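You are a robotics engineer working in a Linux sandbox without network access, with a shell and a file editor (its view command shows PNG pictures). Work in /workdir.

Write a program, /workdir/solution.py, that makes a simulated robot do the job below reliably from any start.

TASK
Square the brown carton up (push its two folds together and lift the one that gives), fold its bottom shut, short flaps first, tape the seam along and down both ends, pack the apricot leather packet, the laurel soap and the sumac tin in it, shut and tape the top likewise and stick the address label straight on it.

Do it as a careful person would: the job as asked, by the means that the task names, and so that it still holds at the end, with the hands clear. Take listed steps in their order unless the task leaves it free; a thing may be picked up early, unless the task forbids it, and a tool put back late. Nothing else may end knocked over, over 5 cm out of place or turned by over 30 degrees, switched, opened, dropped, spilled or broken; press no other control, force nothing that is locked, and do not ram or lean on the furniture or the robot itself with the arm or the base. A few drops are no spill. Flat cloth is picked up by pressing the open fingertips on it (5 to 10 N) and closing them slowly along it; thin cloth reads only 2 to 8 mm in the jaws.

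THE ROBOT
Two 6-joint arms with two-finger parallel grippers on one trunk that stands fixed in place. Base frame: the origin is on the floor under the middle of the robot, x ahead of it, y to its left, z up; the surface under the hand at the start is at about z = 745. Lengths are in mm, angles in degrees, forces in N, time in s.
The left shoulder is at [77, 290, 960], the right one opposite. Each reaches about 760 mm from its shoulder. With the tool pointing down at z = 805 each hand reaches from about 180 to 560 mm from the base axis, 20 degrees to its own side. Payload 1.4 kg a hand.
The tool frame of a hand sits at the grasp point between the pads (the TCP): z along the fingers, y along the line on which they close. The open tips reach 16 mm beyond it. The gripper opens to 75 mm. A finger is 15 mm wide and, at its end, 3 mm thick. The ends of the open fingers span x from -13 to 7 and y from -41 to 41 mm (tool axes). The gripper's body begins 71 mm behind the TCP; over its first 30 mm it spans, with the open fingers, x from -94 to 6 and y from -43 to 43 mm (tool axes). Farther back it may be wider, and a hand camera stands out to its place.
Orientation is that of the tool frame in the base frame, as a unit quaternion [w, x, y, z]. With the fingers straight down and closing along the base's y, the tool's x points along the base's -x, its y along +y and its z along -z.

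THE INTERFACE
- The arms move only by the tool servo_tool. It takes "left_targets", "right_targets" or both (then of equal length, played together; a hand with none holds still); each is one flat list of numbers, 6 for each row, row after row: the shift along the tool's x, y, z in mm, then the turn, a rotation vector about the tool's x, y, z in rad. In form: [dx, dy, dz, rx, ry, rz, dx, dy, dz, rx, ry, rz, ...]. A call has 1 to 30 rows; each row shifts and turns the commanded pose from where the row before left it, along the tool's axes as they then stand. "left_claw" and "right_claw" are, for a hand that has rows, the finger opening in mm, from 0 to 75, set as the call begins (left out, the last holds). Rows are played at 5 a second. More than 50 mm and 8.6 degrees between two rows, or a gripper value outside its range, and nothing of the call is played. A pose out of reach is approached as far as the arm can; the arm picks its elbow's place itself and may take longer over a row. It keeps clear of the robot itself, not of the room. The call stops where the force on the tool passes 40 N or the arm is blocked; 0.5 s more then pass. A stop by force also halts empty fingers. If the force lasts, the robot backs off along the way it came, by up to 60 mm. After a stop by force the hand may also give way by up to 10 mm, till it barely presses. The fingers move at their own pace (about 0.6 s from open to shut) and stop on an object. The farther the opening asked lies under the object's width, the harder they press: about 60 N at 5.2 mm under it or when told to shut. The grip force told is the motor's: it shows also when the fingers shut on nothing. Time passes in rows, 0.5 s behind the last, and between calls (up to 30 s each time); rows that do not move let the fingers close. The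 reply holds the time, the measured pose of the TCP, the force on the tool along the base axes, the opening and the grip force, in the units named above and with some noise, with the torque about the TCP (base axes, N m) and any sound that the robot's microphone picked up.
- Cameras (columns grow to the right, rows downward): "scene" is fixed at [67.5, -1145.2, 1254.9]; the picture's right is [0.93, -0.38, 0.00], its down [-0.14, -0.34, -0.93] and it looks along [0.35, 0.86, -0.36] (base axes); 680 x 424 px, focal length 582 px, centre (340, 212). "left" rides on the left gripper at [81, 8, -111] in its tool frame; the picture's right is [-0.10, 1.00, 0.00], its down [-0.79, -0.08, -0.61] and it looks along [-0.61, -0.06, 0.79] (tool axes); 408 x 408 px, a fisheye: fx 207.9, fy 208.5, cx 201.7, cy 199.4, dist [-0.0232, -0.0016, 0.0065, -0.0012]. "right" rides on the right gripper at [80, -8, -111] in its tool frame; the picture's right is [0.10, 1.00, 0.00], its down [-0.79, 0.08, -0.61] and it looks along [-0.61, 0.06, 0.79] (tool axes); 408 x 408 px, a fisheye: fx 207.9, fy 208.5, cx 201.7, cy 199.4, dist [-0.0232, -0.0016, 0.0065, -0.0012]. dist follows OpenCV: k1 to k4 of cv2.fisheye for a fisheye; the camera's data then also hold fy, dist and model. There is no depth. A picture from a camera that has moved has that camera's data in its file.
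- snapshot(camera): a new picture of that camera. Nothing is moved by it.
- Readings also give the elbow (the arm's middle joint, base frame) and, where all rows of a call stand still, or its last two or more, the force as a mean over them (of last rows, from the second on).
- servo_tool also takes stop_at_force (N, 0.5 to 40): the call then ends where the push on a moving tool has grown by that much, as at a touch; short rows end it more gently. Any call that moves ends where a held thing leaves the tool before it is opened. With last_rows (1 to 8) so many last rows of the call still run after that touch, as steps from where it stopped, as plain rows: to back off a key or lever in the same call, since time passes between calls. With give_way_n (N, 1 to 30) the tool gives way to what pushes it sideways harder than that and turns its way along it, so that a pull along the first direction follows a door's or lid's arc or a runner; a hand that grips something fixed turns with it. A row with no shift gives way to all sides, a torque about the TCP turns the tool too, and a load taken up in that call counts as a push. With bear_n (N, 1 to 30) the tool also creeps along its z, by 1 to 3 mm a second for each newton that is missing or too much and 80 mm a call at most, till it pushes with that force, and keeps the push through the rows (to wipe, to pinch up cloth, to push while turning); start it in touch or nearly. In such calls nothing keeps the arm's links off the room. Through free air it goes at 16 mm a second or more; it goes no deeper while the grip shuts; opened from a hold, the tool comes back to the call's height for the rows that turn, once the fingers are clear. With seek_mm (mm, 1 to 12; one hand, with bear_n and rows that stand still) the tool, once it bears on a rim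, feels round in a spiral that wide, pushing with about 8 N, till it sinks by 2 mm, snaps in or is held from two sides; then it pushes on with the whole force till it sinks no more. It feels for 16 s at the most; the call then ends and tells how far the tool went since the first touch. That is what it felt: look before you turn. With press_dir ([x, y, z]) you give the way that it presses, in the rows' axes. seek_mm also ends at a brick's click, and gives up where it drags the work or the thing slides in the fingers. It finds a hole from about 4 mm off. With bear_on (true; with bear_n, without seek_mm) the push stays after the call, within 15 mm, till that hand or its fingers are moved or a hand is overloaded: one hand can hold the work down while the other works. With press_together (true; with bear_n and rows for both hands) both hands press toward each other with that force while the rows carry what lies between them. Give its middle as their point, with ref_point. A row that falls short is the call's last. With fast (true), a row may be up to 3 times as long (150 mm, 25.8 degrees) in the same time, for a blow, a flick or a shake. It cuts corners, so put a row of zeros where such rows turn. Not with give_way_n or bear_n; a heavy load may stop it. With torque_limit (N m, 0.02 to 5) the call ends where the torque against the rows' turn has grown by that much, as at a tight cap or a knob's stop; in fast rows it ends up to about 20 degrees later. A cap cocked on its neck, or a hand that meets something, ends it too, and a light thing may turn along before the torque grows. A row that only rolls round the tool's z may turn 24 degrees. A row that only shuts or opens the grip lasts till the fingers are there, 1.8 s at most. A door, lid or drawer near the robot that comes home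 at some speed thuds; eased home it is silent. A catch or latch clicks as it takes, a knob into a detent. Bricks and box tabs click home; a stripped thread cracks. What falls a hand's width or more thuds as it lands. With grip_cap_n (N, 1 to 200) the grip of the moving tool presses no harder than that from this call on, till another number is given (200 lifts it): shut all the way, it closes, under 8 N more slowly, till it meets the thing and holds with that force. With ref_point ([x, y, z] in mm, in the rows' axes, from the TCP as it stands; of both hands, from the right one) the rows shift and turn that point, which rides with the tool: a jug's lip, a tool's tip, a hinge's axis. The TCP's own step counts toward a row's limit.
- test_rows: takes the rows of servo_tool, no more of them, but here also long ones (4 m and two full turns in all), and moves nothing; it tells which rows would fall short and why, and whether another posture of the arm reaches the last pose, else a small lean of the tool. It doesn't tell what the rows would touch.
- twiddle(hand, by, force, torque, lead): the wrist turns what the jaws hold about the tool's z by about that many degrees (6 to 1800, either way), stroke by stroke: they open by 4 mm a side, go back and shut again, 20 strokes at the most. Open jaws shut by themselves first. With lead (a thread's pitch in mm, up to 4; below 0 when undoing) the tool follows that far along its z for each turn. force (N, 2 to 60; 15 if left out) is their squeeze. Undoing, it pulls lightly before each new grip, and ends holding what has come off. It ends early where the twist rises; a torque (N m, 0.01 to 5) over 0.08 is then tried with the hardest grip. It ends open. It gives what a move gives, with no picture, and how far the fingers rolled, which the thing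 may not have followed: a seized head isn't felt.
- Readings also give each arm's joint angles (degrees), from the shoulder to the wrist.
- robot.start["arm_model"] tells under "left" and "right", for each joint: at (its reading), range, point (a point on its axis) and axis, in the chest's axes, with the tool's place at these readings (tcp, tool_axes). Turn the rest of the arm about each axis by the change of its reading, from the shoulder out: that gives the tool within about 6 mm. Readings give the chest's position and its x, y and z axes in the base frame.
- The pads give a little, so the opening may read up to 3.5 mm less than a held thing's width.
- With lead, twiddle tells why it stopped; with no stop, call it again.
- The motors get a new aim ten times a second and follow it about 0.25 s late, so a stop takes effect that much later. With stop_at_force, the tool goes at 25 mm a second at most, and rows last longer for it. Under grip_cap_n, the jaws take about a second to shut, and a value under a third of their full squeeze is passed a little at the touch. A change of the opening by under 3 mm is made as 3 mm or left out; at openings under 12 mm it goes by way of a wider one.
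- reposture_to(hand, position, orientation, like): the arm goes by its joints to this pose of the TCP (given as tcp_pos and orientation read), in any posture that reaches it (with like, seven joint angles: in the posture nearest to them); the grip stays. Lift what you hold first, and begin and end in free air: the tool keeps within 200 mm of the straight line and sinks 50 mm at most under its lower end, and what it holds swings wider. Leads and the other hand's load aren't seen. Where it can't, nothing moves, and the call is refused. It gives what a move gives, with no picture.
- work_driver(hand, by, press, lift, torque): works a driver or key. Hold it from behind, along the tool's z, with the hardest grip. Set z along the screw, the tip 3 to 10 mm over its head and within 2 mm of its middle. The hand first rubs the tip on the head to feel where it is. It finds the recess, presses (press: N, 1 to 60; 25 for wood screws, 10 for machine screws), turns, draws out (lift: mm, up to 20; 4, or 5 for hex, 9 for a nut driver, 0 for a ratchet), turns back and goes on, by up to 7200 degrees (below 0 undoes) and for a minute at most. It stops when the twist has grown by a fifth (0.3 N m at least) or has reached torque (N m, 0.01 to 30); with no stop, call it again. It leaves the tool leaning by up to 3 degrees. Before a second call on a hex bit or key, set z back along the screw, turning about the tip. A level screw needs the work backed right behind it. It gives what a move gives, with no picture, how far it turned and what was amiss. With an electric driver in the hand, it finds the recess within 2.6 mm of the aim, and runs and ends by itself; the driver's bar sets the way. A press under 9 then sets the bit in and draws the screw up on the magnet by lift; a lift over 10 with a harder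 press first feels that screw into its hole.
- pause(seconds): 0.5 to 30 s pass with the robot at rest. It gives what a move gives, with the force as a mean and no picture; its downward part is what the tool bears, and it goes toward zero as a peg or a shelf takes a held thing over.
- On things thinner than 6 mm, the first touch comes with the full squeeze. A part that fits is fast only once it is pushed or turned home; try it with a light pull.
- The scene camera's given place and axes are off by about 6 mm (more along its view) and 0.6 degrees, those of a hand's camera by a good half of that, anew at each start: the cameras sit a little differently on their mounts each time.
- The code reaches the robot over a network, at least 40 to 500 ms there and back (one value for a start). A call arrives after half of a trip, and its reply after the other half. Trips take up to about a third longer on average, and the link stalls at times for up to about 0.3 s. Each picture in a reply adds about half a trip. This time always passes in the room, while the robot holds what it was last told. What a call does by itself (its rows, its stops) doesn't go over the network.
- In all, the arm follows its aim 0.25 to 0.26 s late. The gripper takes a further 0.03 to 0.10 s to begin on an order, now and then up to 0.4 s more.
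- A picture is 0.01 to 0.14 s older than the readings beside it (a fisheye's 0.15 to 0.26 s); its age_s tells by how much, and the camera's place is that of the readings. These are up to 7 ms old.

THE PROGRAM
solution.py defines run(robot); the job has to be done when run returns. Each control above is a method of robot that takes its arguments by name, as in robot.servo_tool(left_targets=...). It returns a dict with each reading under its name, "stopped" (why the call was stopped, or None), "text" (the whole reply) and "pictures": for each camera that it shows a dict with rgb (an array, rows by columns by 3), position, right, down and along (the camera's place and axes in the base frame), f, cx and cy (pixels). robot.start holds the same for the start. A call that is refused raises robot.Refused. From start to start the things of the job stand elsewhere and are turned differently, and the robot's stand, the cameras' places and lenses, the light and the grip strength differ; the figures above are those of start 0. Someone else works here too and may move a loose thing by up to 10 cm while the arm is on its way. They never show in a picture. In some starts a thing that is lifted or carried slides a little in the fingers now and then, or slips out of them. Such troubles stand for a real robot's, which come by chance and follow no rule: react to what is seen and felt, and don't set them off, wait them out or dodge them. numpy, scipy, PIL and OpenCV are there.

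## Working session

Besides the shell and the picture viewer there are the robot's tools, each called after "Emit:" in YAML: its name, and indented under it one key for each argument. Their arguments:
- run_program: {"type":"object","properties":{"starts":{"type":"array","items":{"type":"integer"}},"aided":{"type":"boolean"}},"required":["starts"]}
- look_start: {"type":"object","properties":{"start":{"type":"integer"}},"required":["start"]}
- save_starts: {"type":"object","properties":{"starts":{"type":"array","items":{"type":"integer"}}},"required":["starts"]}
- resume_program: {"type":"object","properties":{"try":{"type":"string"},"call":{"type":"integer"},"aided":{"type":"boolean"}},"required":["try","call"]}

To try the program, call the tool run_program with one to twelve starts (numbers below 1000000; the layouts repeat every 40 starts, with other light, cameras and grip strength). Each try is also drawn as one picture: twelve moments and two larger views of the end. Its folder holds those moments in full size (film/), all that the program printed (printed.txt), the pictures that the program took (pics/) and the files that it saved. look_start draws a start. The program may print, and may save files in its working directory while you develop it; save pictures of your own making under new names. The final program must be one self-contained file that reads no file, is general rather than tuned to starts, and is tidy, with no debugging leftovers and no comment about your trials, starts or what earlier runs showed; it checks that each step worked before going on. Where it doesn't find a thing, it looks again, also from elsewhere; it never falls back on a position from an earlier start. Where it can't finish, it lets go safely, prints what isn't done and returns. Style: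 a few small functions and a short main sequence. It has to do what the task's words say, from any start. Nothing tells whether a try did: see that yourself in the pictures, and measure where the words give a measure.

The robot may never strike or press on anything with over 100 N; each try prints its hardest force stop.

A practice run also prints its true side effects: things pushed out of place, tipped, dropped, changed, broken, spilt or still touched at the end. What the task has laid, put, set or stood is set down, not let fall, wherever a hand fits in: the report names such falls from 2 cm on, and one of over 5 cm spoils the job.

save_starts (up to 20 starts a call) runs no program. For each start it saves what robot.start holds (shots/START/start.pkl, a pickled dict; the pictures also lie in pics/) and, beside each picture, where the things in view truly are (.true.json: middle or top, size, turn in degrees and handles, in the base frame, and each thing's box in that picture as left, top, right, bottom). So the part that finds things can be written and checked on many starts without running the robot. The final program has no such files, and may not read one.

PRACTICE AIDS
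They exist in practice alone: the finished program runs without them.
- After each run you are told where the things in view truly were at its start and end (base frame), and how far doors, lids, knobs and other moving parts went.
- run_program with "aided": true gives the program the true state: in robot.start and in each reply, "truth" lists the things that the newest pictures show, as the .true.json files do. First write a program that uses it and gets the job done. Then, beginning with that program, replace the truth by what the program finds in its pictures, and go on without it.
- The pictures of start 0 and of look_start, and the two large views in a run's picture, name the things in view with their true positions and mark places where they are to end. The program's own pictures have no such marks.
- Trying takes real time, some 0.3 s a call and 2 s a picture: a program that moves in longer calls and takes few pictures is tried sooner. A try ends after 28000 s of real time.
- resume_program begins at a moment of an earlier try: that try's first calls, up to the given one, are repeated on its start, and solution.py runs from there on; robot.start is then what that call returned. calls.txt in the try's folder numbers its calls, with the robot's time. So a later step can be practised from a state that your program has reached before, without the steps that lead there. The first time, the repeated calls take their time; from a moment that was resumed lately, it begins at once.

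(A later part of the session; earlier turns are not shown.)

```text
truly, at the start (base frame, mm): apricot leather packet middle [483.0, 296.0, 760.0], turned -88.0 degrees; brown carton inside top [342.0, 9.0, 823.0], turned -100.0 degrees; laurel soap middle [374.0, -347.0, 766.0], turned -79.0 degrees; sumac tin middle [473.0, -333.0, 763.0], turned -83.0 degrees; address label middle [621.0, 300.0, 825.0], turned -88.0 degrees; brown carton back bottom flap middle [274.0, -132.0, 756.0], turned to 0.0 degrees (shut 90.0, open 0.0); brown carton left bottom flap middle [308.0, 50.0, 753.0], turned to 0.0 degrees (shut 90.0, open 0.0); brown carton back wall middle [366.0, -147.0, 756.0], turned to 178.0 degrees (shut 90.0, open 0.0); brown carton right bottom flap middle [272.0, -167.0, 749.0], turned to -0.0 degrees (shut 90.0, open 0.0); brown carton right wall middle [360.0, -182.0, 749.0], turned to 2.0 degrees (shut 90.0, open 0.0); brown carton front bottom flap middle [299.0, 16.0, 747.0], turned to 0.0 degrees (shut 90.0, open 0.0); brown carton left wall middle [397.0, 35.0, 753.0], turned to 2.0 degrees (shut 90.0, open 0.0); brown carton back top flap middle [459.0, -163.0, 756.0], turned to 0.0 degrees (shut 90.0, open 0.0); brown carton right top flap middle [449.0, -197.0, 749.0], turned to -0.0 degrees (shut 90.0, open 0.0); brown carton front top flap middle [484.0, -15.0, 747.0], turned to 0.0 degrees (shut 90.0, open 0.0); brown carton left top flap middle [486.0, 20.0, 753.0], turned to 0.0 degrees (shut 90.0, open 0.0)
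truly, at the end (base frame, mm): brown carton middle [461.0, -135.0, 802.0], turned -163.0 degrees; address label middle [420.0, -26.0, 860.0], turned -72.0 degrees; red tape gun middle [450.0, -469.0, 779.0], turned 6.0 degrees; tape gun tray middle [449.0, -422.0, 751.0], turned -83.0 degrees; balcony door left sash middle [589.0, 541.0, 1107.0], slid to 0.0 (shut 0.0, open 600.0); brown carton front top flap middle [449.0, -98.0, 858.0], turned to 90.4 degrees (shut 90.0, open 0.0); label tray middle [578.0, 298.0, 751.0], turned -88.0 degrees; brown carton right top flap middle [364.0, -83.0, 852.0], turned to 93.1 degrees (shut 90.0, open 0.0); brown carton right wall middle [328.0, -95.0, 802.0], turned to 87.5 degrees (shut 90.0, open 0.0); label feeder middle [654.0, 301.0, 787.0], turned -88.0 degrees; brown carton back top flap middle [420.0, -26.0, 858.0], turned to 90.4 degrees (shut 90.0, open 0.0); brown carton left top flap middle [506.0, -42.0, 849.0], turned to 97.5 degrees (shut 90.0, open 0.0); brown carton back wall middle [409.0, 10.0, 802.0], turned to 92.5 degrees (shut 90.0, open 0.0); brown carton left wall middle [542.0, -29.0, 802.0], turned to 87.5 degrees (shut 90.0, open 0.0)
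truly, parts that move: brown carton back bottom flap turns from 90 (shut) to 0 (open) degrees: 0 at the start, -59.9 to 90.5 on the way, 90 at the end; brown carton left bottom flap turns from 90 (shut) to 0 (open) degrees: 0 at the start, -0.1 to 154 on the way, 89.7 at the end; brown carton back wall turns from 90 (shut) to 0 (open) degrees: 178 at the start, 45 to 178 on the way, 92.5 at the end; brown carton right bottom flap turns from 90 (shut) to 0 (open) degrees: -0 at the start, -0.1 to 159.8 on the way, 89.7 at the end; brown carton right wall turns from 90 (shut) to 0 (open) degrees: 2 at the start, 2 to 135 on the way, 87.5 at the end; brown carton front bottom flap turns from 90 (shut) to 0 (open) degrees: 0 at the start, 0 to 90.4 on the way, 90 at the end; brown carton left wall turns from 90 (shut) to 0 (open) degrees: 2 at the start, 2 to 135 on the way, 87.5 at the end; brown carton back top flap turns from 90 (shut) to 0 (open) degrees: 0 at the start, -8.3 to 90.4 on the way, 90.4 at the end
Done.

start 1188: the program ran to its end; ended at 1710 s after 756 calls; force stops 0; side effects: none; picture: runs/100_start1188/film.png
truly, at the start (base frame, mm): apricot leather packet middle [518.0, 276.0, 760.0], turned 92.0 degrees; brown carton inside top [428.0, -15.0, 823.0], turned -85.0 degrees; laurel soap middle [372.0, -371.0, 766.0], turned -70.0 degrees; sumac tin middle [467.0, -342.0, 763.0], turned -74.0 degrees; address label middle [381.0, 271.0, 825.0], turned 92.0 degrees; label feeder middle [348.0, 270.0, 787.0], turned 92.0 degrees; brown carton back bottom flap middle [397.0, -168.0, 756.0], turned to 0.0 degrees (shut 90.0, open 0.0); brown carton right bottom flap middle [404.0, -202.0, 749.0], turned to -0.0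 degrees (shut 90.0, open 0.0); brown carton left bottom flap middle [385.0, 17.0, 753.0], turned to 0.0 degrees (shut 90.0, open 0.0); brown carton front bottom flap middle [384.0, -18.0, 747.0], turned to 0.0 degrees (shut 90.0, open 0.0); label tray middle [424.0, 273.0, 751.0], turned 92.0 degrees; brown carton back wall middle [491.0, -160.0, 756.0], turned to 178.0 degrees (shut 90.0, open 0.0); brown carton right wall middle [494.0, -195.0, 749.0], turned to 2.0 degrees (shut 90.0, open 0.0); brown carton left wall middle [475.0, 25.0, 753.0], turned to 2.0 degrees (shut 90.0, open 0.0); brown carton back top flap middle [584.0, -151.0, 756.0], turned to 0.0 degrees (shut 90.0, open 0.0); brown carton left top flap middle [564.0, 33.0, 753.0], turned to 0.0 degrees (shut 90.0, open 0.0)
truly, at the end (base frame, mm): brown carton middle [473.0, -131.0, 802.0], turned -169.0 degrees; address label middle [444.0, -20.0, 860.0], turned 103.0 degrees; label feeder middle [348.0, 270.0, 787.0], turned 92.0 degrees; red tape gun middle [463.0, -474.0, 779.0], turned 17.0 degrees; label tray middle [424.0, 273.0, 751.0], turned 92.0 degrees; tape gun tray middle [458.0, -435.0, 751.0], turned -74.0 degrees; balcony door left sash middle [589.0, 541.0, 1107.0], slid to 0.0 (shut 0.0, open 600.0); brown carton front top flap middle [466.0, -94.0, 858.0], turned to 90.4 degrees (shut 90.0, open 0.0); brown carton right top flap middle [383.0, -70.0, 851.0], turned to 95.1 degrees (shut 90.0, open 0.0); brown carton right wall middle [346.0, -78.0, 802.0], turned to 87.4 degrees (shut 90.0, open 0.0); brown carton back top flap middle [445.0, -19.0, 858.0], turned to 90.4 degrees (shut 90.0, open 0.0); brown carton left top flap middle [528.0, -44.0, 851.0], turned to 94.4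 degrees (shut 90.0, open 0.0); brown carton back wall middle [437.0, 18.0, 802.0], turned to 92.6 degrees (shut 90.0, open 0.0); brown carton left wall middle [565.0, -35.0, 802.0], turned to 87.4 degrees (shut 90.0, open 0.0)
truly, parts that move: brown carton back bottom flap turns from 90 (shut) to 0 (open) degrees: 0 at the start, -59 to 90.4 on the way, 90 at the end; brown carton right bottom flap turns from 90 (shut) to 0 (open) degrees: -0 at the start, -0 to 156.1 on the way, 89.7 at the end; brown carton left bottom flap turns from 90 (shut) to 0 (open) degrees: 0 at the start, 0 to 156.8 on the way, 89.7 at the end; brown carton front bottom flap turns from 90 (shut) to 0 (open) degrees: 0 at the start, 0 to 90.5 on the way, 90 at the end; brown carton back wall turns from 90 (shut) to 0 (open) degrees: 178 at the start, 45 to 178 on the way, 92.6 at the end; brown carton right wall turns from 90 (shut) to 0 (open) degrees: 2 at the start, 2 to 135 on the way, 87.4 at the end; brown carton left wall turns from 90 (shut) to 0 (open) degrees: 2 at the start, 2 to 135 on the way, 87.4 at the end; brown carton back top flap turns from 90 (shut) to 0 (open) degrees: 0 at the start, -7.7 to 90.5 on the way, 90.4 at the end
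Done.

start 1189: the program ran to its end; ended at 1968 s after 781 calls; force stops 0; side effects: none; picture: runs/100_start1189/film.png
truly, at the start (base frame, mm): brown carton middle [437.0, -46.0, 747.0], turned -104.0 degrees; apricot leather packet middle [604.0, 288.0, 760.0], turned 79.0 degrees; brown carton inside top [389.0, -34.0, 823.0], turned -104.0 degrees; laurel soap middle [431.0, -376.0, 766.0], turned -93.0 degrees; sumac tin middle [531.0, -386.0, 763.0], turned -97.0 degrees; address label middle [469.0, 314.0, 825.0], turned 79.0 degrees; brown carton back bottom flap middle [310.0, -168.0, 756.0], turned to 0.0 degrees (shut 90.0, open 0.0); brown carton right bottom flap middle [305.0, -203.0, 749.0], turned to -0.0 degrees (shut 90.0, open 0.0); brown carton back wall middle [401.0, -191.0, 756.0], turned to 178.0 degrees (shut 90.0, open 0.0); brown carton front bottom flap middle [346.0, -23.0, 747.0], turned to 0.0 degrees (shut 90.0, open 0.0); brown carton right wall middle [393.0, -225.0, 749.0], turned to 2.0 degrees (shut 90.0, open 0.0); label feeder middle [436.0, 320.0, 787.0], turned 79.0 degrees; brown carton left bottom flap middle [359.0, 10.0, 753.0], turned to 0.0 degrees (shut 90.0, open 0.0); brown carton left wall middle [446.0, -12.0, 753.0], turned to 2.0 degrees (shut 90.0, open 0.0); brown carton back top flap middle [492.0, -214.0, 756.0], turned to 0.0 degrees (shut 90.0, open 0.0); brown carton right top flap middle [480.0, -247.0, 749.0], turned to -0.0 degrees (shut 90.0, open 0.0)
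truly, at the end (base frame, mm): brown carton middle [482.0, -125.0, 802.0], turned -166.0 degrees; address label middle [446.0, -13.0, 861.0], turned -77.0 degrees; label feeder middle [436.0, 320.0, 787.0], turned 79.0 degrees; label tray middle [511.0, 306.0, 751.0], turned 79.0 degrees; balcony door left sash middle [589.0, 541.0, 1107.0], slid to 0.0 (shut 0.0, open 600.0); tape gun tray middle [486.0, -466.0, 751.0], turned -97.0 degrees; red tape gun middle [479.0, -518.0, 779.0], turned -8.0 degrees; brown carton front top flap middle [473.0, -88.0, 858.0], turned to 90.4 degrees (shut 90.0, open 0.0); brown carton right top flap middle [388.0, -68.0, 847.0], turned to 101.0 degrees (shut 90.0, open 0.0); brown carton right wall middle [352.0, -78.0, 802.0], turned to 87.4 degrees (shut 90.0, open 0.0); brown carton back top flap middle [448.0, -14.0, 858.0], turned to 90.6 degrees (shut 90.0, open 0.0); brown carton back wall middle [438.0, 23.0, 802.0], turned to 92.5 degrees (shut 90.0, open 0.0); brown carton left top flap middle [532.0, -34.0, 850.0], turned to 96.4 degrees (shut 90.0, open 0.0); brown carton left wall middle [569.0, -23.0, 802.0], turned to 87.4 degrees (shut 90.0, open 0.0)
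truly, parts that move: brown carton back bottom flap turns from 90 (shut) to 0 (open) degrees: 0 at the start, -61.3 to 90.6 on the way, 90 at the end; brown carton right bottom flap turns from 90 (shut) to 0 (open) degrees: -0 at the start, -0 to 164.1 on the way, 89.7 at the end; brown carton back wall turns from 90 (shut) to 0 (open) degrees: 178 at the start, 45 to 178 on the way, 92.5 at the end; brown carton front bottom flap turns from 90 (shut) to 0 (open) degrees: 0 at the start, 0 to 90.4 on the way, 90 at the end; brown carton right wall turns from 90 (shut) to 0 (open) degrees: 2 at the start, 2 to 135 on the way, 87.4 at the end; brown carton left bottom flap turns from 90 (shut) to 0 (open) degrees: 0 at the start, 0 to 154.2 on the way, 89.7 at the end; brown carton left wall turns from 90 (shut) to 0 (open) degrees: 2 at the start, 2 to 135 on the way, 87.4 at the end; brown carton back top flap turns from 90 (shut) to 0 (open) degrees: 0 at the start, -7.9 to 90.6 on the way, 90.6 at the end
Done.

start 1190: the program ran to its end; ended at 1842 s after 800 calls; force stops 0; side effects: none; picture: runs/100_start1190/film.png
truly, at the start (base frame, mm): apricot leather packet middle [456.0, 301.0, 760.0], turned -94.0 degrees; brown carton inside top [345.0, -15.0, 823.0], turned -79.0 degrees; laurel soap middle [374.0, -352.0, 766.0], turned -79.0 degrees; sumac tin middle [473.0, -338.0, 763.0], turned -83.0 degrees; address label middle [594.0, 292.0, 825.0], turned -94.0 degrees; brown carton back bottom flap middle [329.0, -171.0, 756.0], turned to 0.0 degrees (shut 90.0, open 0.0); brown carton right bottom flap middle [340.0, -205.0, 749.0], turned to -0.0 degrees (shut 90.0, open 0.0); brown carton back wall middle [421.0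, -154.0, 756.0], turned to 178.0 degrees (shut 90.0, open 0.0); brown carton front bottom flap middle [301.0, -24.0, 747.0], turned to 0.0 degrees (shut 90.0, open 0.0); brown carton left bottom flap middle [299.0, 12.0, 753.0], turned to 0.0 degrees (shut 90.0, open 0.0); brown carton right wall middle [428.0, -188.0, 749.0], turned to 2.0 degrees (shut 90.0, open 0.0); brown carton left wall middle [387.0, 28.0, 753.0], turned to 2.0 degrees (shut 90.0, open 0.0); brown carton left top flap middle [475.0, 45.0, 753.0], turned to 0.0 degrees (shut 90.0, open 0.0); brown carton back top flap middle [514.0, -136.0, 756.0], turned to 0.0 degrees (shut 90.0, open 0.0); brown carton right top flap middle [516.0, -171.0, 749.0], turned to -0.0 degrees (shut 90.0, open 0.0); brown carton front top flap middle [486.0, 11.0, 747.0], turned to 0.0 degrees (shut 90.0, open 0.0)
truly, at the end (base frame, mm): brown carton middle [492.0, -115.0, 802.0], turned -166.0 degrees; address label middle [463.0, -13.0, 860.0], turned -72.0 degrees; red tape gun middle [453.0, -475.0, 779.0], turned 5.0 degrees; tape gun tray middle [450.0, -426.0, 751.0], turned -83.0 degrees; balcony door left sash middle [589.0, 541.0, 1107.0], slid to 0.0 (shut 0.0, open 600.0); label tray middle [551.0, 295.0, 751.0], turned -94.0 degrees; brown carton front top flap middle [483.0, -77.0, 858.0], turned to 90.4 degrees (shut 90.0, open 0.0); brown carton right top flap middle [398.0, -57.0, 851.0], turned to 94.6 degrees (shut 90.0, open 0.0); label feeder middle [627.0, 290.0, 787.0], turned -94.0 degrees; brown carton right wall middle [362.0, -68.0, 802.0], turned to 87.5 degrees (shut 90.0, open 0.0); brown carton back top flap middle [458.0, -4.0, 858.0], turned to 90.4 degrees (shut 90.0, open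 0.0); brown carton left top flap middle [542.0, -24.0, 849.0], turned to 97.3 degrees (shut 90.0, open 0.0); brown carton back wall middle [448.0, 33.0, 802.0], turned to 92.5 degrees (shut 90.0, open 0.0); pane tray middle [500.0, -403.0, 595.0], turned -90.0 degrees; brown carton left wall middle [579.0, -13.0, 802.0], turned to 87.5 degrees (shut 90.0, open 0.0); grooved pillar middle [596.0, -513.0, 634.0], turned -90.0 degrees
truly, parts that move: brown carton back bottom flap turns from 90 (shut) to 0 (open) degrees: 0 at the start, -59.1 to 90.6 on the way, 90 at the end; brown carton right bottom flap turns from 90 (shut) to 0 (open) degrees: -0 at the start, -0.1 to 162.6 on the way, 89.7 at the end; brown carton back wall turns from 90 (shut) to 0 (open) degrees: 178 at the start, 45 to 178 on the way, 92.5 at the end; brown carton front bottom flap turns from 90 (shut) to 0 (open) degrees: 0 at the start, 0 to 90.5 on the way, 90 at the end; brown carton left bottom flap turns from 90 (shut) to 0 (open) degrees: 0 at the start, 0 to 153.6 on the way, 89.7 at the end; brown carton right wall turns from 90 (shut) to 0 (open) degrees: 2 at the start, 2 to 135 on the way, 87.5 at the end; brown carton left wall turns from 90 (shut) to 0 (open) degrees: 2 at the start, 2 to 135 on the way, 87.5 at the end; brown carton left top flap turns from 90 (shut) to 0 (open) degrees: 0 at the start, -2.7 to 160.1 on the way, 97.3 at the end
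Done.

start 1191: the program ran to its end; ended at 590 s after 237 calls; force stops 0; side effects: none; picture: runs/100_start1191/film.png
truly, at the start (base frame, mm): apricot leather packet middle [342.0, 209.0, 760.0], turned -15.0 degrees; brown carton inside top [407.0, -6.0, 823.0], turned -97.0 degrees; laurel soap middle [383.0, -315.0, 766.0], turned -93.0 degrees; sumac tin middle [482.0, -325.0, 763.0], turned -97.0 degrees; address label middle [379.0, 342.0, 825.0], turned -15.0 degrees; brown carton back bottom flap middle [346.0, -150.0, 756.0], turned to 0.0 degrees (shut 90.0, open 0.0); brown carton right bottom flap middle [346.0, -185.0, 749.0], turned to -0.0 degrees (shut 90.0, open 0.0); brown carton back wall middle [439.0, -161.0, 756.0], turned to 178.0 degrees (shut 90.0, open 0.0); brown carton left bottom flap middle [371.0, 34.0, 753.0], turned to 0.0 degrees (shut 90.0, open 0.0); brown carton right wall middle [435.0, -196.0, 749.0], turned to 2.0 degrees (shut 90.0, open 0.0); label tray middle [367.0, 300.0, 751.0], turned -15.0 degrees; brown carton front bottom flap middle [363.0, -1.0, 747.0], turned to 0.0 degrees (shut 90.0, open 0.0); label feeder middle [387.0, 373.0, 787.0], turned -15.0 degrees; brown carton left wall middle [461.0, 23.0, 753.0], turned to 2.0 degrees (shut 90.0, open 0.0); brown carton back top flap middle [532.0, -171.0, 756.0], turned to 0.0 degrees (shut 90.0, open 0.0); brown carton right top flap middle [524.0, -206.0, 749.0], turned to -0.0 degrees (shut 90.0, open 0.0)
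truly, at the end (base frame, mm): brown carton middle [450.0, 21.0, 747.0], turned -78.0 degrees; apricot leather packet middle [342.0, 210.0, 760.0], turned -15.0 degrees; brown carton inside top [402.0, 11.0, 823.0], turned -78.0 degrees; laurel soap middle [383.0, -315.0, 766.0], turned -93.0 degrees; sumac tin middle [482.0, -325.0, 763.0], turned -97.0 degrees; address label middle [378.0, 343.0, 825.0], turned -15.0 degrees; label feeder middle [387.0, 375.0, 787.0], turned -15.0 degrees; red tape gun middle [430.0, -449.0, 779.0], turned -7.0 degrees; tape gun tray middle [437.0, -405.0, 751.0], turned -97.0 degrees; label tray middle [367.0, 302.0, 751.0], turned -15.0 degrees; balcony door left sash middle [589.0, 541.0, 1107.0], slid to 0.0 (shut 0.0, open 600.0); brown carton right bottom flap middle [400.0, -179.0, 754.0], turned to 0.0 degrees (shut 90.0, open 0.0); brown carton back bottom flap middle [392.0, -144.0, 782.0], turned to -26.0 degrees (shut 90.0, open 0.0); brown carton right wall middle [488.0, -161.0, 754.0], turned to 5.6 degrees (shut 90.0, open 0.0); brown carton back wall middle [481.0, -126.0, 765.0], turned to 174.4 degrees (shut 90.0, open 0.0); brown carton left wall middle [443.0, 55.0, 758.0], turned to 5.6 degrees (shut 90.0, open 0.0)
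truly, parts that move: brown carton back bottom flap turns from 90 (shut) to 0 (open) degrees: 0 at the start, -58.8 to 0 on the way, -26 at the end; brown carton right bottom flap turns from 90 (shut) to 0 (open) degrees: -0 at the start, -0 to -0 on the way, 0 at the end; brown carton back wall turns from 90 (shut) to 0 (open) degrees: 178 at the start, 145.3 to 178 on the way, 174.4 at the end; brown carton left bottom flap turns from 90 (shut) to 0 (open) degrees: 0 at the start, 0 to 0.1 on the way, 0.1 at the end; brown carton right wall turns from 90 (shut) to 0 (open) degrees: 2 at the start, 2 to 34.7 on the way, 5.6 at the end; brown carton front bottom flap turns from 90 (shut) to 0 (open) degrees: 0 at the start, 0 to 0 on the way, 0 at the end; brown carton left wall turns from 90 (shut) to 0 (open) degrees: 2 at the start, 2 to 34.7 on the way, 5.6 at the end; brown carton back top flap turns from 90 (shut) to 0 (open) degrees: 0 at the start, -0.3 to 0 on the way, -0.2 at the end
push_folds: the carton is not square
stand_up: the bent flap is not between the fingers
stand_up: the carton is not to be seen
stand_up: the carton is not to be seen
stand_up: the carton is not to be seen
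Not done: squaring the carton up; folding its bottom shut; taping its bottom; turning it over; packing it; folding its top shut; taping its top; sticking the label on

start 1192: the program ran to its end; ended at 1950 s after 834 calls; force stops 1, the hardest at 40 N; side effects: none; picture: runs/100_start1192/film.png
truly, at the start (base frame, mm): apricot leather packet middle [446.0, 192.0, 760.0], turned 1.0 degrees; brown carton inside top [377.0, -2.0, 823.0], turned -85.0 degrees; laurel soap middle [389.0, -360.0, 766.0], turned -78.0 degrees; sumac tin middle [488.0, -344.0, 763.0], turned -82.0 degrees; address label middle [443.0, 329.0, 825.0], turned 1.0 degrees; brown carton back bottom flap middle [346.0, -155.0, 756.0], turned to 0.0 degrees (shut 90.0, open 0.0); brown carton right bottom flap middle [352.0, -190.0, 749.0], turned to -0.0 degrees (shut 90.0, open 0.0); brown carton left bottom flap middle [334.0, 29.0, 753.0], turned to 0.0 degrees (shut 90.0, open 0.0); brown carton front bottom flap middle [333.0, -6.0, 747.0], turned to 0.0 degrees (shut 90.0, open 0.0); brown carton back wall middle [439.0, -148.0, 756.0], turned to 178.0 degrees (shut 90.0, open 0.0); brown carton right wall middle [442.0, -183.0, 749.0], turned to 2.0 degrees (shut 90.0, open 0.0); brown carton left wall middle [424.0, 37.0, 753.0], turned to 2.0 degrees (shut 90.0, open 0.0); brown carton back top flap middle [533.0, -140.0, 756.0], turned to 0.0 degrees (shut 90.0, open 0.0); brown carton right top flap middle [532.0, -175.0, 749.0], turned to -0.0 degrees (shut 90.0, open 0.0); brown carton left top flap middle [514.0, 44.0, 753.0], turned to 0.0 degrees (shut 90.0, open 0.0); label tray middle [444.0, 286.0, 751.0], turned 1.0 degrees
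truly, at the end (base frame, mm): brown carton middle [492.0, -113.0, 802.0], turned -163.0 degrees; address label middle [447.0, -2.0, 860.0], turned -73.0 degrees; label feeder middle [443.0, 362.0, 787.0], turned 1.0 degrees; red tape gun middle [467.0, -476.0, 779.0], turned 7.0 degrees; tape gun tray middle [465.0, -433.0, 751.0], turned -82.0 degrees; label tray middle [444.0, 286.0, 751.0], turned 1.0 degrees; balcony door left sash middle [589.0, 541.0, 1107.0], slid to 0.0 (shut 0.0, open 600.0); brown carton front top flap middle [481.0, -77.0, 858.0], turned to 90.5 degrees (shut 90.0, open 0.0); brown carton right top flap middle [395.0, -61.0, 850.0], turned to 96.7 degrees (shut 90.0, open 0.0); brown carton right wall middle [359.0, -73.0, 802.0], turned to 87.5 degrees (shut 90.0, open 0.0); brown carton back top flap middle [452.0, -5.0, 858.0], turned to 90.5 degrees (shut 90.0, open 0.0); brown carton front bottom flap middle [481.0, -77.0, 747.0], turned to 90.0 degrees (shut 90.0, open 0.0); brown carton left top flap middle [538.0, -21.0, 848.0], turned to 99.3 degrees (shut 90.0, open 0.0); brown carton back wall middle [441.0, 32.0, 802.0], turned to 92.5 degrees (shut 90.0, open 0.0); brown carton left wall middle [573.0, -8.0, 802.0], turned to 87.5 degrees (shut 90.0, open 0.0)
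truly, parts that move: brown carton back bottom flap turns from 90 (shut) to 0 (open) degrees: 0 at the start, -58.6 to 90.6 on the way, 90 at the end; brown carton right bottom flap turns from 90 (shut) to 0 (open) degrees: -0 at the start, -0.1 to 163.1 on the way, 89.7 at the end; brown carton left bottom flap turns from 90 (shut) to 0 (open) degrees: 0 at the start, 0 to 152.2 on the way, 89.7 at the end; brown carton front bottom flap turns from 90 (shut) to 0 (open) degrees: 0 at the start, 0 to 90.4 on the way, 90 at the end; brown carton back wall turns from 90 (shut) to 0 (open) degrees: 178 at the start, 45 to 178 on the way, 92.5 at the end; brown carton right wall turns from 90 (shut) to 0 (open) degrees: 2 at the start, 2 to 135 on the way, 87.5 at the end; brown carton left wall turns from 90 (shut) to 0 (open) degrees: 2 at the start, 2 to 135 on the way, 87.5 at the end; brown carton back top flap turns from 90 (shut) to 0 (open) degrees: 0 at the start, -9.1 to 90.5 on the way, 90.5 at the end
hook_flap: a hand has met something
what the right hand held has slipped out
Done.

start 1193: the program ran to its end; ended at 2114 s after 857 calls; force stops 0; side effects: none; picture: runs/100_start1193/film.png
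truly, at the start (base frame, mm): apricot leather packet middle [499.0, 406.0, 760.0], turned -94.0 degrees; brown carton inside top [447.0, 76.0, 823.0], turned -82.0 degrees; laurel soap middle [394.0, -248.0, 766.0], turned -98.0 degrees; sumac tin middle [492.0, -268.0, 763.0], turned -102.0 degrees; address label middle [637.0, 397.0, 825.0], turned -94.0 degrees; brown carton left bottom flap middle [403.0, 105.0, 753.0], turned to 0.0 degrees (shut 90.0, open 0.0); brown carton back bottom flap middle [424.0, -78.0, 756.0], turned to 0.0 degrees (shut 90.0, open 0.0); brown carton front bottom flap middle [404.0, 70.0, 747.0], turned to 0.0 degrees (shut 90.0, open 0.0); brown carton right bottom flap middle [433.0, -113.0, 749.0], turned to -0.0 degrees (shut 90.0, open 0.0); brown carton left wall middle [492.0, 118.0, 753.0], turned to 2.0 degrees (shut 90.0, open 0.0); brown carton back wall middle [517.0, -66.0, 756.0], turned to 178.0 degrees (shut 90.0, open 0.0); brown carton right wall middle [522.0, -101.0, 749.0], turned to 2.0 degrees (shut 90.0, open 0.0); brown carton left top flap middle [581.0, 130.0, 753.0], turned to 0.0 degrees (shut 90.0, open 0.0); brown carton back top flap middle [610.0, -53.0, 756.0], turned to 0.0 degrees (shut 90.0, open 0.0); tape gun tray middle [439.0, -344.0, 751.0], turned -102.0 degrees; brown carton right top flap middle [611.0, -88.0, 749.0], turned to -0.0 degrees (shut 90.0, open 0.0)
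truly, at the end (base frame, mm): brown carton middle [486.0, -124.0, 802.0], turned -165.0 degrees; address label middle [457.0, -15.0, 861.0], turned -71.0 degrees; red tape gun middle [430.0, -385.0, 779.0], turned -12.0 degrees; tape gun tray middle [440.0, -346.0, 751.0], turned -103.0 degrees; brown carton front top flap middle [476.0, -87.0, 858.0], turned to 90.5 degrees (shut 90.0, open 0.0); label tray middle [594.0, 400.0, 751.0], turned -94.0 degrees; brown carton right top flap middle [392.0, -68.0, 851.0], turned to 95.1 degrees (shut 90.0, open 0.0); brown carton right wall middle [355.0, -79.0, 802.0], turned to 87.5 degrees (shut 90.0, open 0.0); balcony door left sash middle [589.0, 641.0, 1107.0], slid to 0.0 (shut 0.0, open 600.0); label feeder middle [670.0, 395.0, 787.0], turned -94.0 degrees; brown carton back top flap middle [450.0, -14.0, 858.0], turned to 90.4 degrees (shut 90.0, open 0.0); brown carton left top flap middle [536.0, -33.0, 848.0], turned to 99.1 degrees (shut 90.0, open 0.0); brown carton back wall middle [441.0, 23.0, 802.0], turned to 92.5 degrees (shut 90.0, open 0.0); brown carton left wall middle [572.0, -22.0, 802.0], turned to 87.5 degrees (shut 90.0, open 0.0)
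truly, parts that move: brown carton left bottom flap turns from 90 (shut) to 0 (open) degrees: 0 at the start, 0 to 153.9 on the way, 89.7 at the end; brown carton back bottom flap turns from 90 (shut) to 0 (open) degrees: 0 at the start, -58.8 to 90.5 on the way, 90 at the end; brown carton front bottom flap turns from 90 (shut) to 0 (open) degrees: 0 at the start, 0 to 90.4 on the way, 90 at the end; brown carton right bottom flap turns from 90 (shut) to 0 (open) degrees: -0 at the start, -0.1 to 160.4 on the way, 89.7 at the end; brown carton left wall turns from 90 (shut) to 0 (open) degrees: 2 at the start, 2 to 135 on the way, 87.5 at the end; brown carton back wall turns from 90 (shut) to 0 (open) degrees: 178 at the start, 45 to 178 on the way, 92.5 at the end; brown carton right wall turns from 90 (shut) to 0 (open) degrees: 2 at the start, 2 to 135 on the way, 87.5 at the end; brown carton left top flap turns from 90 (shut) to 0 (open) degrees: 0 at the start, -2.6 to 163 on the way, 99.1 at the end
what the right hand held has slipped out
Done.

start 1194: the program ran to its end; ended at 1796 s after 751 calls; force stops 0; side effects: none; picture: runs/100_start1194/film.png
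truly, at the start (base frame, mm): apricot leather packet middle [379.0, 254.0, 760.0], turned -58.0 degrees; brown carton inside top [428.0, -32.0, 823.0], turned -68.0 degrees; laurel soap middle [422.0, -377.0, 766.0], turned -78.0 degrees; sumac tin middle [521.0, -360.0, 763.0], turned -82.0 degrees; address label middle [497.0, 326.0, 825.0], turned -58.0 degrees; brown carton front bottom flap middle [387.0, -49.0, 747.0], turned to 0.0 degrees (shut 90.0, open 0.0); brown carton left bottom flap middle [378.0, -15.0, 753.0], turned to 0.0 degrees (shut 90.0, open 0.0); brown carton back bottom flap middle [442.0, -188.0, 756.0], turned to 0.0 degrees (shut 90.0, open 0.0); brown carton right bottom flap middle [459.0, -219.0, 749.0], turned to -0.0 degrees (shut 90.0, open 0.0); brown carton left wall middle [461.0, 19.0, 753.0], turned to 2.0 degrees (shut 90.0, open 0.0); brown carton back wall middle [529.0, -153.0, 756.0], turned to 178.0 degrees (shut 90.0, open 0.0); label tray middle [460.0, 304.0, 751.0], turned -58.0 degrees; brown carton right wall middle [542.0, -186.0, 749.0], turned to 2.0 degrees (shut 90.0, open 0.0); brown carton left top flap middle [545.0, 52.0, 753.0], turned to 0.0 degrees (shut 90.0, open 0.0); label feeder middle [525.0, 344.0, 787.0], turned -58.0 degrees; brown carton back top flap middle [617.0, -119.0, 756.0], turned to 0.0 degrees (shut 90.0, open 0.0)
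truly, at the end (base frame, mm): brown carton middle [469.0, -129.0, 802.0], turned -166.0 degrees; address label middle [439.0, -24.0, 860.0], turned -72.0 degrees; label feeder middle [525.0, 344.0, 787.0], turned -58.0 degrees; label tray middle [460.0, 304.0, 751.0], turned -58.0 degrees; balcony door left sash middle [589.0, 541.0, 1107.0], slid to 0.0 (shut 0.0, open 600.0); red tape gun middle [500.0, -494.0, 779.0], turned 8.0 degrees; tape gun tray middle [499.0, -449.0, 751.0], turned -82.0 degrees; brown carton front top flap middle [459.0, -92.0, 858.0], turned to 90.5 degrees (shut 90.0, open 0.0); brown carton right top flap middle [375.0, -71.0, 850.0], turned to 96.5 degrees (shut 90.0, open 0.0); brown carton right wall middle [339.0, -82.0, 802.0], turned to 87.4 degrees (shut 90.0, open 0.0); brown carton back top flap middle [435.0, -19.0, 858.0], turned to 90.5 degrees (shut 90.0, open 0.0); brown carton left top flap middle [520.0, -39.0, 848.0], turned to 100.0 degrees (shut 90.0, open 0.0); brown carton back wall middle [426.0, 18.0, 802.0], turned to 92.6 degrees (shut 90.0, open 0.0); brown carton left wall middle [556.0, -29.0, 802.0], turned to 87.4 degrees (shut 90.0, open 0.0)
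truly, parts that move: brown carton front bottom flap turns from 90 (shut) to 0 (open) degrees: 0 at the start, 0 to 90.5 on the way, 90 at the end; brown carton left bottom flap turns from 90 (shut) to 0 (open) degrees: 0 at the start, 0 to 156.7 on the way, 89.7 at the end; brown carton back bottom flap turns from 90 (shut) to 0 (open) degrees: 0 at the start, -59 to 90.6 on the way, 90 at the end; brown carton right bottom flap turns from 90 (shut) to 0 (open) degrees: -0 at the start, -0.1 to 163 on the way, 89.7 at the end; brown carton left wall turns from 90 (shut) to 0 (open) degrees: 2 at the start, 2 to 135 on the way, 87.4 at the end; brown carton back wall turns from 90 (shut) to 0 (open) degrees: 178 at the start, 45 to 178 on the way, 92.6 at the end; brown carton right wall turns from 90 (shut) to 0 (open) degrees: 2 at the start, 2 to 135 on the way, 87.4 at the end; brown carton left top flap turns from 90 (shut) to 0 (open) degrees: 0 at the start, -2.4 to 164.3 on the way, 100 at the end
Done.

start 1195: the program ran to its end; ended at 2145 s after 888 calls; force stops 0; side effects: none; picture: runs/100_start1195/film.png
truly, at the start (base frame, mm): apricot leather packet middle [439.0, 438.0, 760.0], turned -50.0 degrees; brown carton inside top [528.0, 191.0, 823.0], turned -116.0 degrees; laurel soap middle [579.0, -356.0, 766.0], turned 93.0 degrees; sumac tin middle [479.0, -356.0, 763.0], turned 89.0 degrees; address label middle [545.0, 527.0, 825.0], turned -50.0 degrees; red tape gun middle [518.0, -227.0, 779.0], turned 179.0 degrees; tape gun tray middle [516.0, -272.0, 751.0], turned 89.0 degrees; label tray middle [512.0, 499.0, 751.0], turned -50.0 degrees; label feeder middle [570.0, 548.0, 787.0], turned -50.0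 degrees
truly, at the end (base frame, mm): brown carton middle [483.0, -42.0, 802.0], turned -167.0 degrees; address label middle [446.0, 71.0, 860.0], turned -75.0 degrees; red tape gun middle [533.0, -234.0, 779.0], turned -177.0 degrees; tape gun tray middle [530.0, -273.0, 751.0], turned 89.0 degrees; label tray middle [513.0, 499.0, 751.0], turned -50.0 degrees; brown carton back wall middle [442.0, 107.0, 802.0], turned to 92.6 degrees (shut 90.0, open 0.0); label feeder middle [571.0, 548.0, 787.0], turned -50.0 degrees; brown carton back top flap middle [451.0, 70.0, 858.0], turned to 90.5 degrees (shut 90.0, open 0.0); brown carton right top flap middle [390.0, 18.0, 849.0], turned to 98.1 degrees (shut 90.0, open 0.0); brown carton left top flap middle [535.0, 48.0, 849.0], turned to 98.5 degrees (shut 90.0, open 0.0); brown carton front top flap middle [474.0, -4.0, 858.0], turned to 90.4 degrees (shut 90.0, open 0.0); brown carton right wall middle [353.0, 8.0, 802.0], turned to 87.4 degrees (shut 90.0, open 0.0); brown carton left wall middle [571.0, 58.0, 802.0], turned to 87.4 degrees (shut 90.0, open 0.0)
truly, parts that move: brown carton back bottom flap turns from 90 (shut) to 0 (open) degrees: 0 at the start, -58.2 to 90.5 on the way, 90 at the end; brown carton right bottom flap turns from 90 (shut) to 0 (open) degrees: -0 at the start, -0.1 to 160.3 on the way, 89.7 at the end; brown carton back wall turns from 90 (shut) to 0 (open) degrees: 178 at the start, 45 to 178 on the way, 92.6 at the end; brown carton right wall turns from 90 (shut) to 0 (open) degrees: 2 at the start, 2 to 92.5 on the way, 87.4 at the end; brown carton front bottom flap turns from 90 (shut) to 0 (open) degrees: 0 at the start, 0 to 90.5 on the way, 90 at the end; brown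 carton back top flap turns from 90 (shut) to 0 (open) degrees: 0 at the start, -8.1 to 90.5 on the way, 90.5 at the end; brown carton left bottom flap turns from 90 (shut) to 0 (open) degrees: 0 at the start, 0 to 156 on the way, 89.7 at the end; brown carton left wall turns from 90 (shut) to 0 (open) degrees: 2 at the start, 2 to 135 on the way, 87.4 at the end
Done.
```

```bash
cd /workdir; sed -n '/^def hook_flap/,$p' src/f_square.py; sed -n '/^def stand_up/,/^def /p' src/g_fold.py; ls runs/100_start1191/pics | grep png | tail -42 | tr '\n' ' '; ls runs/100_start1191/film
```

```text
def hook_flap(bot):
    """Hooks a finger under the upper long flap where it overhangs, pinches it and bends it up."""
    def bent(angle):
        _, v, height = rx(-angle) @ [0, -68, 0]
        return at_edge(C, min(tilt, 90 - angle), v - 55.5, z + 6 + height, 4)

    C, right = lay_out(bot), bot.arm["right"]
    tilt = easiest(bot, (48, 44, 40, 36), lambda tilt: [at_edge(C, tilt, -143, z) for z in (32, -2)])
    edge = functools.partial(at_edge, C, tilt)
    bot.meet(on_flat(C, 50), edge(-143, 32), (50, 28))
    bot.move(left=on_flat(C, 22), right=edge(-143, 12))
    bot.move(left=on_flat(C, 9), right=edge(-143, -2), speed=30)
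    bot.move(left=on_flat(C, 9), right=edge(-143, -2), left_push=-20 * UP, right_push=-2 * UP, hold=2)
    z = right.true()[2, 3] - edge(-143, 0)[2, 3]
    bot.move(right=edge(-144, z + 3), right_push=0 * UP, speed=20)
    bot.move(right=edge(-126, z + 2.5), speed=20)
    bot.move(right=edge(-123, z + 7), right_push=6 * C[:3, 1], speed=10)
    bot.move(right=edge(-123, z + 12, 4), right_claw=0, right_push=4 * C[:3, 1] + 2 * UP, speed=15, hold=3)
    dbg("tilt", tilt, "z", z, "width", right.width)
    for angle in (15, 30, 45, 60):
        if 2 < right.width < 8.5:
            bot.move(right=bent(angle), right_push=5 * C[:3, :3] @ rx(-angle) @ UP, speed=15)
    caught = 2 < right.width < 8.5
    snap(bot, "bent")
    bot.move(right=bent(32 if caught else 3), right_push=0 * UP, speed=40)
    bot.grip("right", 20)
    bot.move(left=on_flat(C, 50), right=back(right.goal, 35), left_push=0 * UP, speed=60)
    if not caught:
        raise Trouble("the fingers do not get under the flap")
    bot.known.update(corner=2, bent=-29)


def lift_wall(bot):
    """Lifts the upper wall by its bent flap while the left hand rides on the left wall, so that the folds give."""
    C, start, bent = (bot.known[key] for key in ("carton", "corner", "bent"))
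    if start > 7:
        return
    dip = easiest(bot, (44, 48, 52, 56), lambda dip: [at_flap(C, dip, 98, start, bent), at_flap(C, dip, 40, 46)])
    left, right = functools.partial(on_left_wall, C), functools.partial(at_flap, C, dip)
    bot.meet(left(start, 35), right(98, start, bent), (0, 36))
    bot.move(left=left(start, 0), right=right(58, start, bent), speed=40)
    bot.move(left=left(start, -2), right=right(40, start), left_push=-8 * UP, speed=30)
    if bot.grip("right", 0, 5) > 1.5:
        for corner in (15, 30, 46):
            normal = C[:3, :3] @ ry(-corner) @ UP
            bot.move(left=left(corner, -2), right=right(40, corner), left_push=-8 * normal, right_push=3.5 * normal,
                     speed=30)
        snap(bot, "lifted")
    bot.move(left=left(18, 0), right=right(40, 18), left_push=0 * UP, right_push=0 * UP, speed=40)
    bot.grip("right", 30)
    bot.move(left=left(18, 50), right=back(bot.arm["right"].goal, 50), speed=60)
    note_tube(bot, C, 10)
    see_tube(bot)
    if bot.known["corner"] <= 7:
        raise Trouble("the carton stays flat")


def tube_parts(C, corner, bent):
    return panels(tube(C, corner), (0, 0, bent, 0), (0, 0, 0, 0), corner)


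def note_tube(bot, C, corner, bent=None):
    bot.known.update(carton=C, corner=corner, bent=bent or bot.known["bent"])
    bot.room["carton"] = tube_parts(C, corner, bot.known["bent"])


def see_tube(bot, spread=8):
    """Measures where the carton lies on its front wall, how far it is open and how far its flap is bent."""
    def measure(C, corner):
        def state(x):
            return moved(C, x), min(corner + x[4], 94), bent + x[5]

        x, quality = fit(views, lambda x: tube_parts(*state(x)), (spread, spread, spread / 2, 2, spread / 2, 8))
        return quality, *state(x * [1, 1, 1, 0, 1, 1])

    C, corner, bent = (bot.known[key] for key in ("carton", "corner", "bent"))
    views = [peek(bot, side, at(tube(C, corner), [u, 0, 90]), 300) for side, u in zip(SIDES, (-60, 60))]
    best = measure(C, corner)
    for guess, enough in ((corner, 0.43), (10, 0.36), (30, 0.36), (55, 0.36), (90, 0.36)):
        if best[0] < enough:
            found = measure(search(views, C, tube_parts(np.eye(4), guess, bent))[0], guess)
            best = max(best, found, key=lambda result: result[0])
    if best[0] < 0.3:
        raise Trouble("the carton is not to be seen")
    note_tube(bot, *best[1:])


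def push_folds(bot):
    """Pushes the two folds together and lifts the right one over, far enough for the walls to stay square."""
    lift_wall(bot)
    C, start, arm = bot.known["carton"], bot.known["corner"], bot.arm["left"]
    left, right = functools.partial(at_left_fold, C), functools.partial(at_right_fold, C)
    if start > 81:
        return
    bot.meet(left(-126, 40, 5), over_right_fold(C, start), (0, 0))
    arm.carry(contact=(-1, 0, 16))
    bot.move(left=left(-124, -4, 5), right=right(start, 10, 12), left_push=-UP, speed=40, hold=2)
    floor = at(inv(C) @ arm.true(), arm.contact)[2]
    dbg("floor", floor)
    bot.move(left=left(-114, floor, 5), right=right(start, 10), left_push=0 * UP, speed=20)
    for corner, force, z, lean, over, slide in (
            (start + 2, 7, 0, 5, 10, 0), (22, 9, 0, 5, 12, 0), (40, 7, 1, 5, 18, 0),
            (62, 5.3, 9, 12, 28, 0), (76, 5, 12, 24, 33, 65), (92, 4.7, 12, 35, 38, 135)):
        if corner > start:
            push = force * C[:3, :3] @ unit(ry(-corner) @ [150, 0, 0] + [220, 0, 0])
            down = (z > 5) * force / np.tan(np.radians(corner))
            bot.move(left=left(slide - 113, floor + z, lean), right=right(corner, over, slide),
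                     left_push=push * [1, 1, 0] - down * UP, right_push=-push, speed=40)
            note_tube(bot, C @ pose([slide, 0, 0]), max(start, 0.6 * corner))
    bot.move(left=left(slide - 113, floor + z, 35), right=right(96, 40, slide), left_push=0 * UP,
             right_push=-3.5 * C[:3, 0] - 8 * UP, speed=10)
    bot.move(left=[left(slide - 150, 50, 35), left(slide - 270, 190, 25)])
    arm.carry()
    for corner, side, down in ((110, 1.8, 8), (130, 1, 7), (148, 0, 6)):
        bot.move(right=right(corner, 40, slide), right_push=-side * C[:3, 0] - down * UP, speed=40, hold=2)
    bot.robot.pause(seconds=4)
    snap(bot, "over")
    bot.move(right=[right(corner, 40, slide) for corner in (130, 110, 90)], right_push=0 * UP, speed=60)
    bot.move(right=shifted(right(90, 30, slide + 30), 30 * UP))
    note_tube(bot, C @ pose([slide - 30, 7, 0]), 92)
    see_tube(bot, 12)
    if bot.known["corner"] <= 81:
        raise Trouble("the carton is not square")
def stand_up(bot):
    """Takes the carton by its bent flap and stands it on its top flaps, bottom up."""
    def holding(B, sag=0):
        return pinch(flap(B, "left", bent - sag, corner), 38, 38)

    if "box" not in bot.known:
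        note_box(bot, tube(bot.known["carton"], bot.known["corner"]), (0, 0, bot.known["bent"], 0), (0, 0, 0, 0))
    (start, (_, _, bent, _), _, corner), end = box_state(bot), PLACES["bottom"]
    if start[2, 2] > 0.5:
        return
    bot.meet(back(holding(start), 70), REST, (50, None))
    bot.move(left=holding(start), speed=60)
    if bot.grip("left", 0, 6, grip_cap_n=30) < 1.5:
        raise Trouble("the bent flap is not between the fingers")
    bot.arm["left"].carry("carton", 0.8, at(inv(holding(start)), start[:3, 3]))
    doubt(bot)
    note_box(bot, end, bot.known["upper"])
    way, turns = [], [heading(B[:3, 0]) for B in (start, end)]
    for s in np.linspace(0, 1, 9):
        B = pose(blend(start, end, s)[:3, 3] + np.sin(np.pi * s) * np.array([-40, 60, 0]),
                 rz(turns[0] + s ** 1.5 * (turns[1] - turns[0])) @ rx(90 - 90 * s))
        B[2, 3] = TABLE + 30 + np.abs(B[2, :3]) @ [114, 79, 131]
        way.append(holding(B, 4 * s))
    bot.move(left=way, speed=100, spin=25, hold=3)
    bot.move(left=shifted(holding(end, 2), 3 * UP), speed=30)
    bot.arm["left"].carry()
    bot.move(left=shifted(holding(end), 2 * UP), hold=2)
    bot.grip("left", 40, grip_cap_n=200)
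    bot.move(left=back(holding(end), 60))
    see_box(bot)
    if bot.known["box"][2, 2] < 0.5:
        raise Trouble("the carton does not stand")


def on_flap(bot, name, skew, camera, along, most=90):
017_left.png 018_right.png 020_left.png 021_right.png 024_left.png 025_right.png 027_left.png 028_right.png 031_left.png 032_right.png 034_left.png 035_right.png 038_left.png 039_right.png 041_left.png 042_right.png 055_right.png 058_right.png 064_left.png 068_right.png 084_left.png 086_right.png 126_left.png 128_right.png 153_left.png 155_right.png 166_left.png 170_right.png 192_left.png 194_right.png 213_left.png 216_left.png 218_right.png 220_right.png 231_left.png 234_left.png 236_right.png 238_right.png 250_left.png 253_left.png 255_right.png 257_right.png 00_0s.png
01_31s.png
02_82s.png
03_113s.png
04_135s.png
05_174s.png
06_206s.png
07_260s.png
08_319s.png
09_408s.png
10_500s.png
11_590s.png
```

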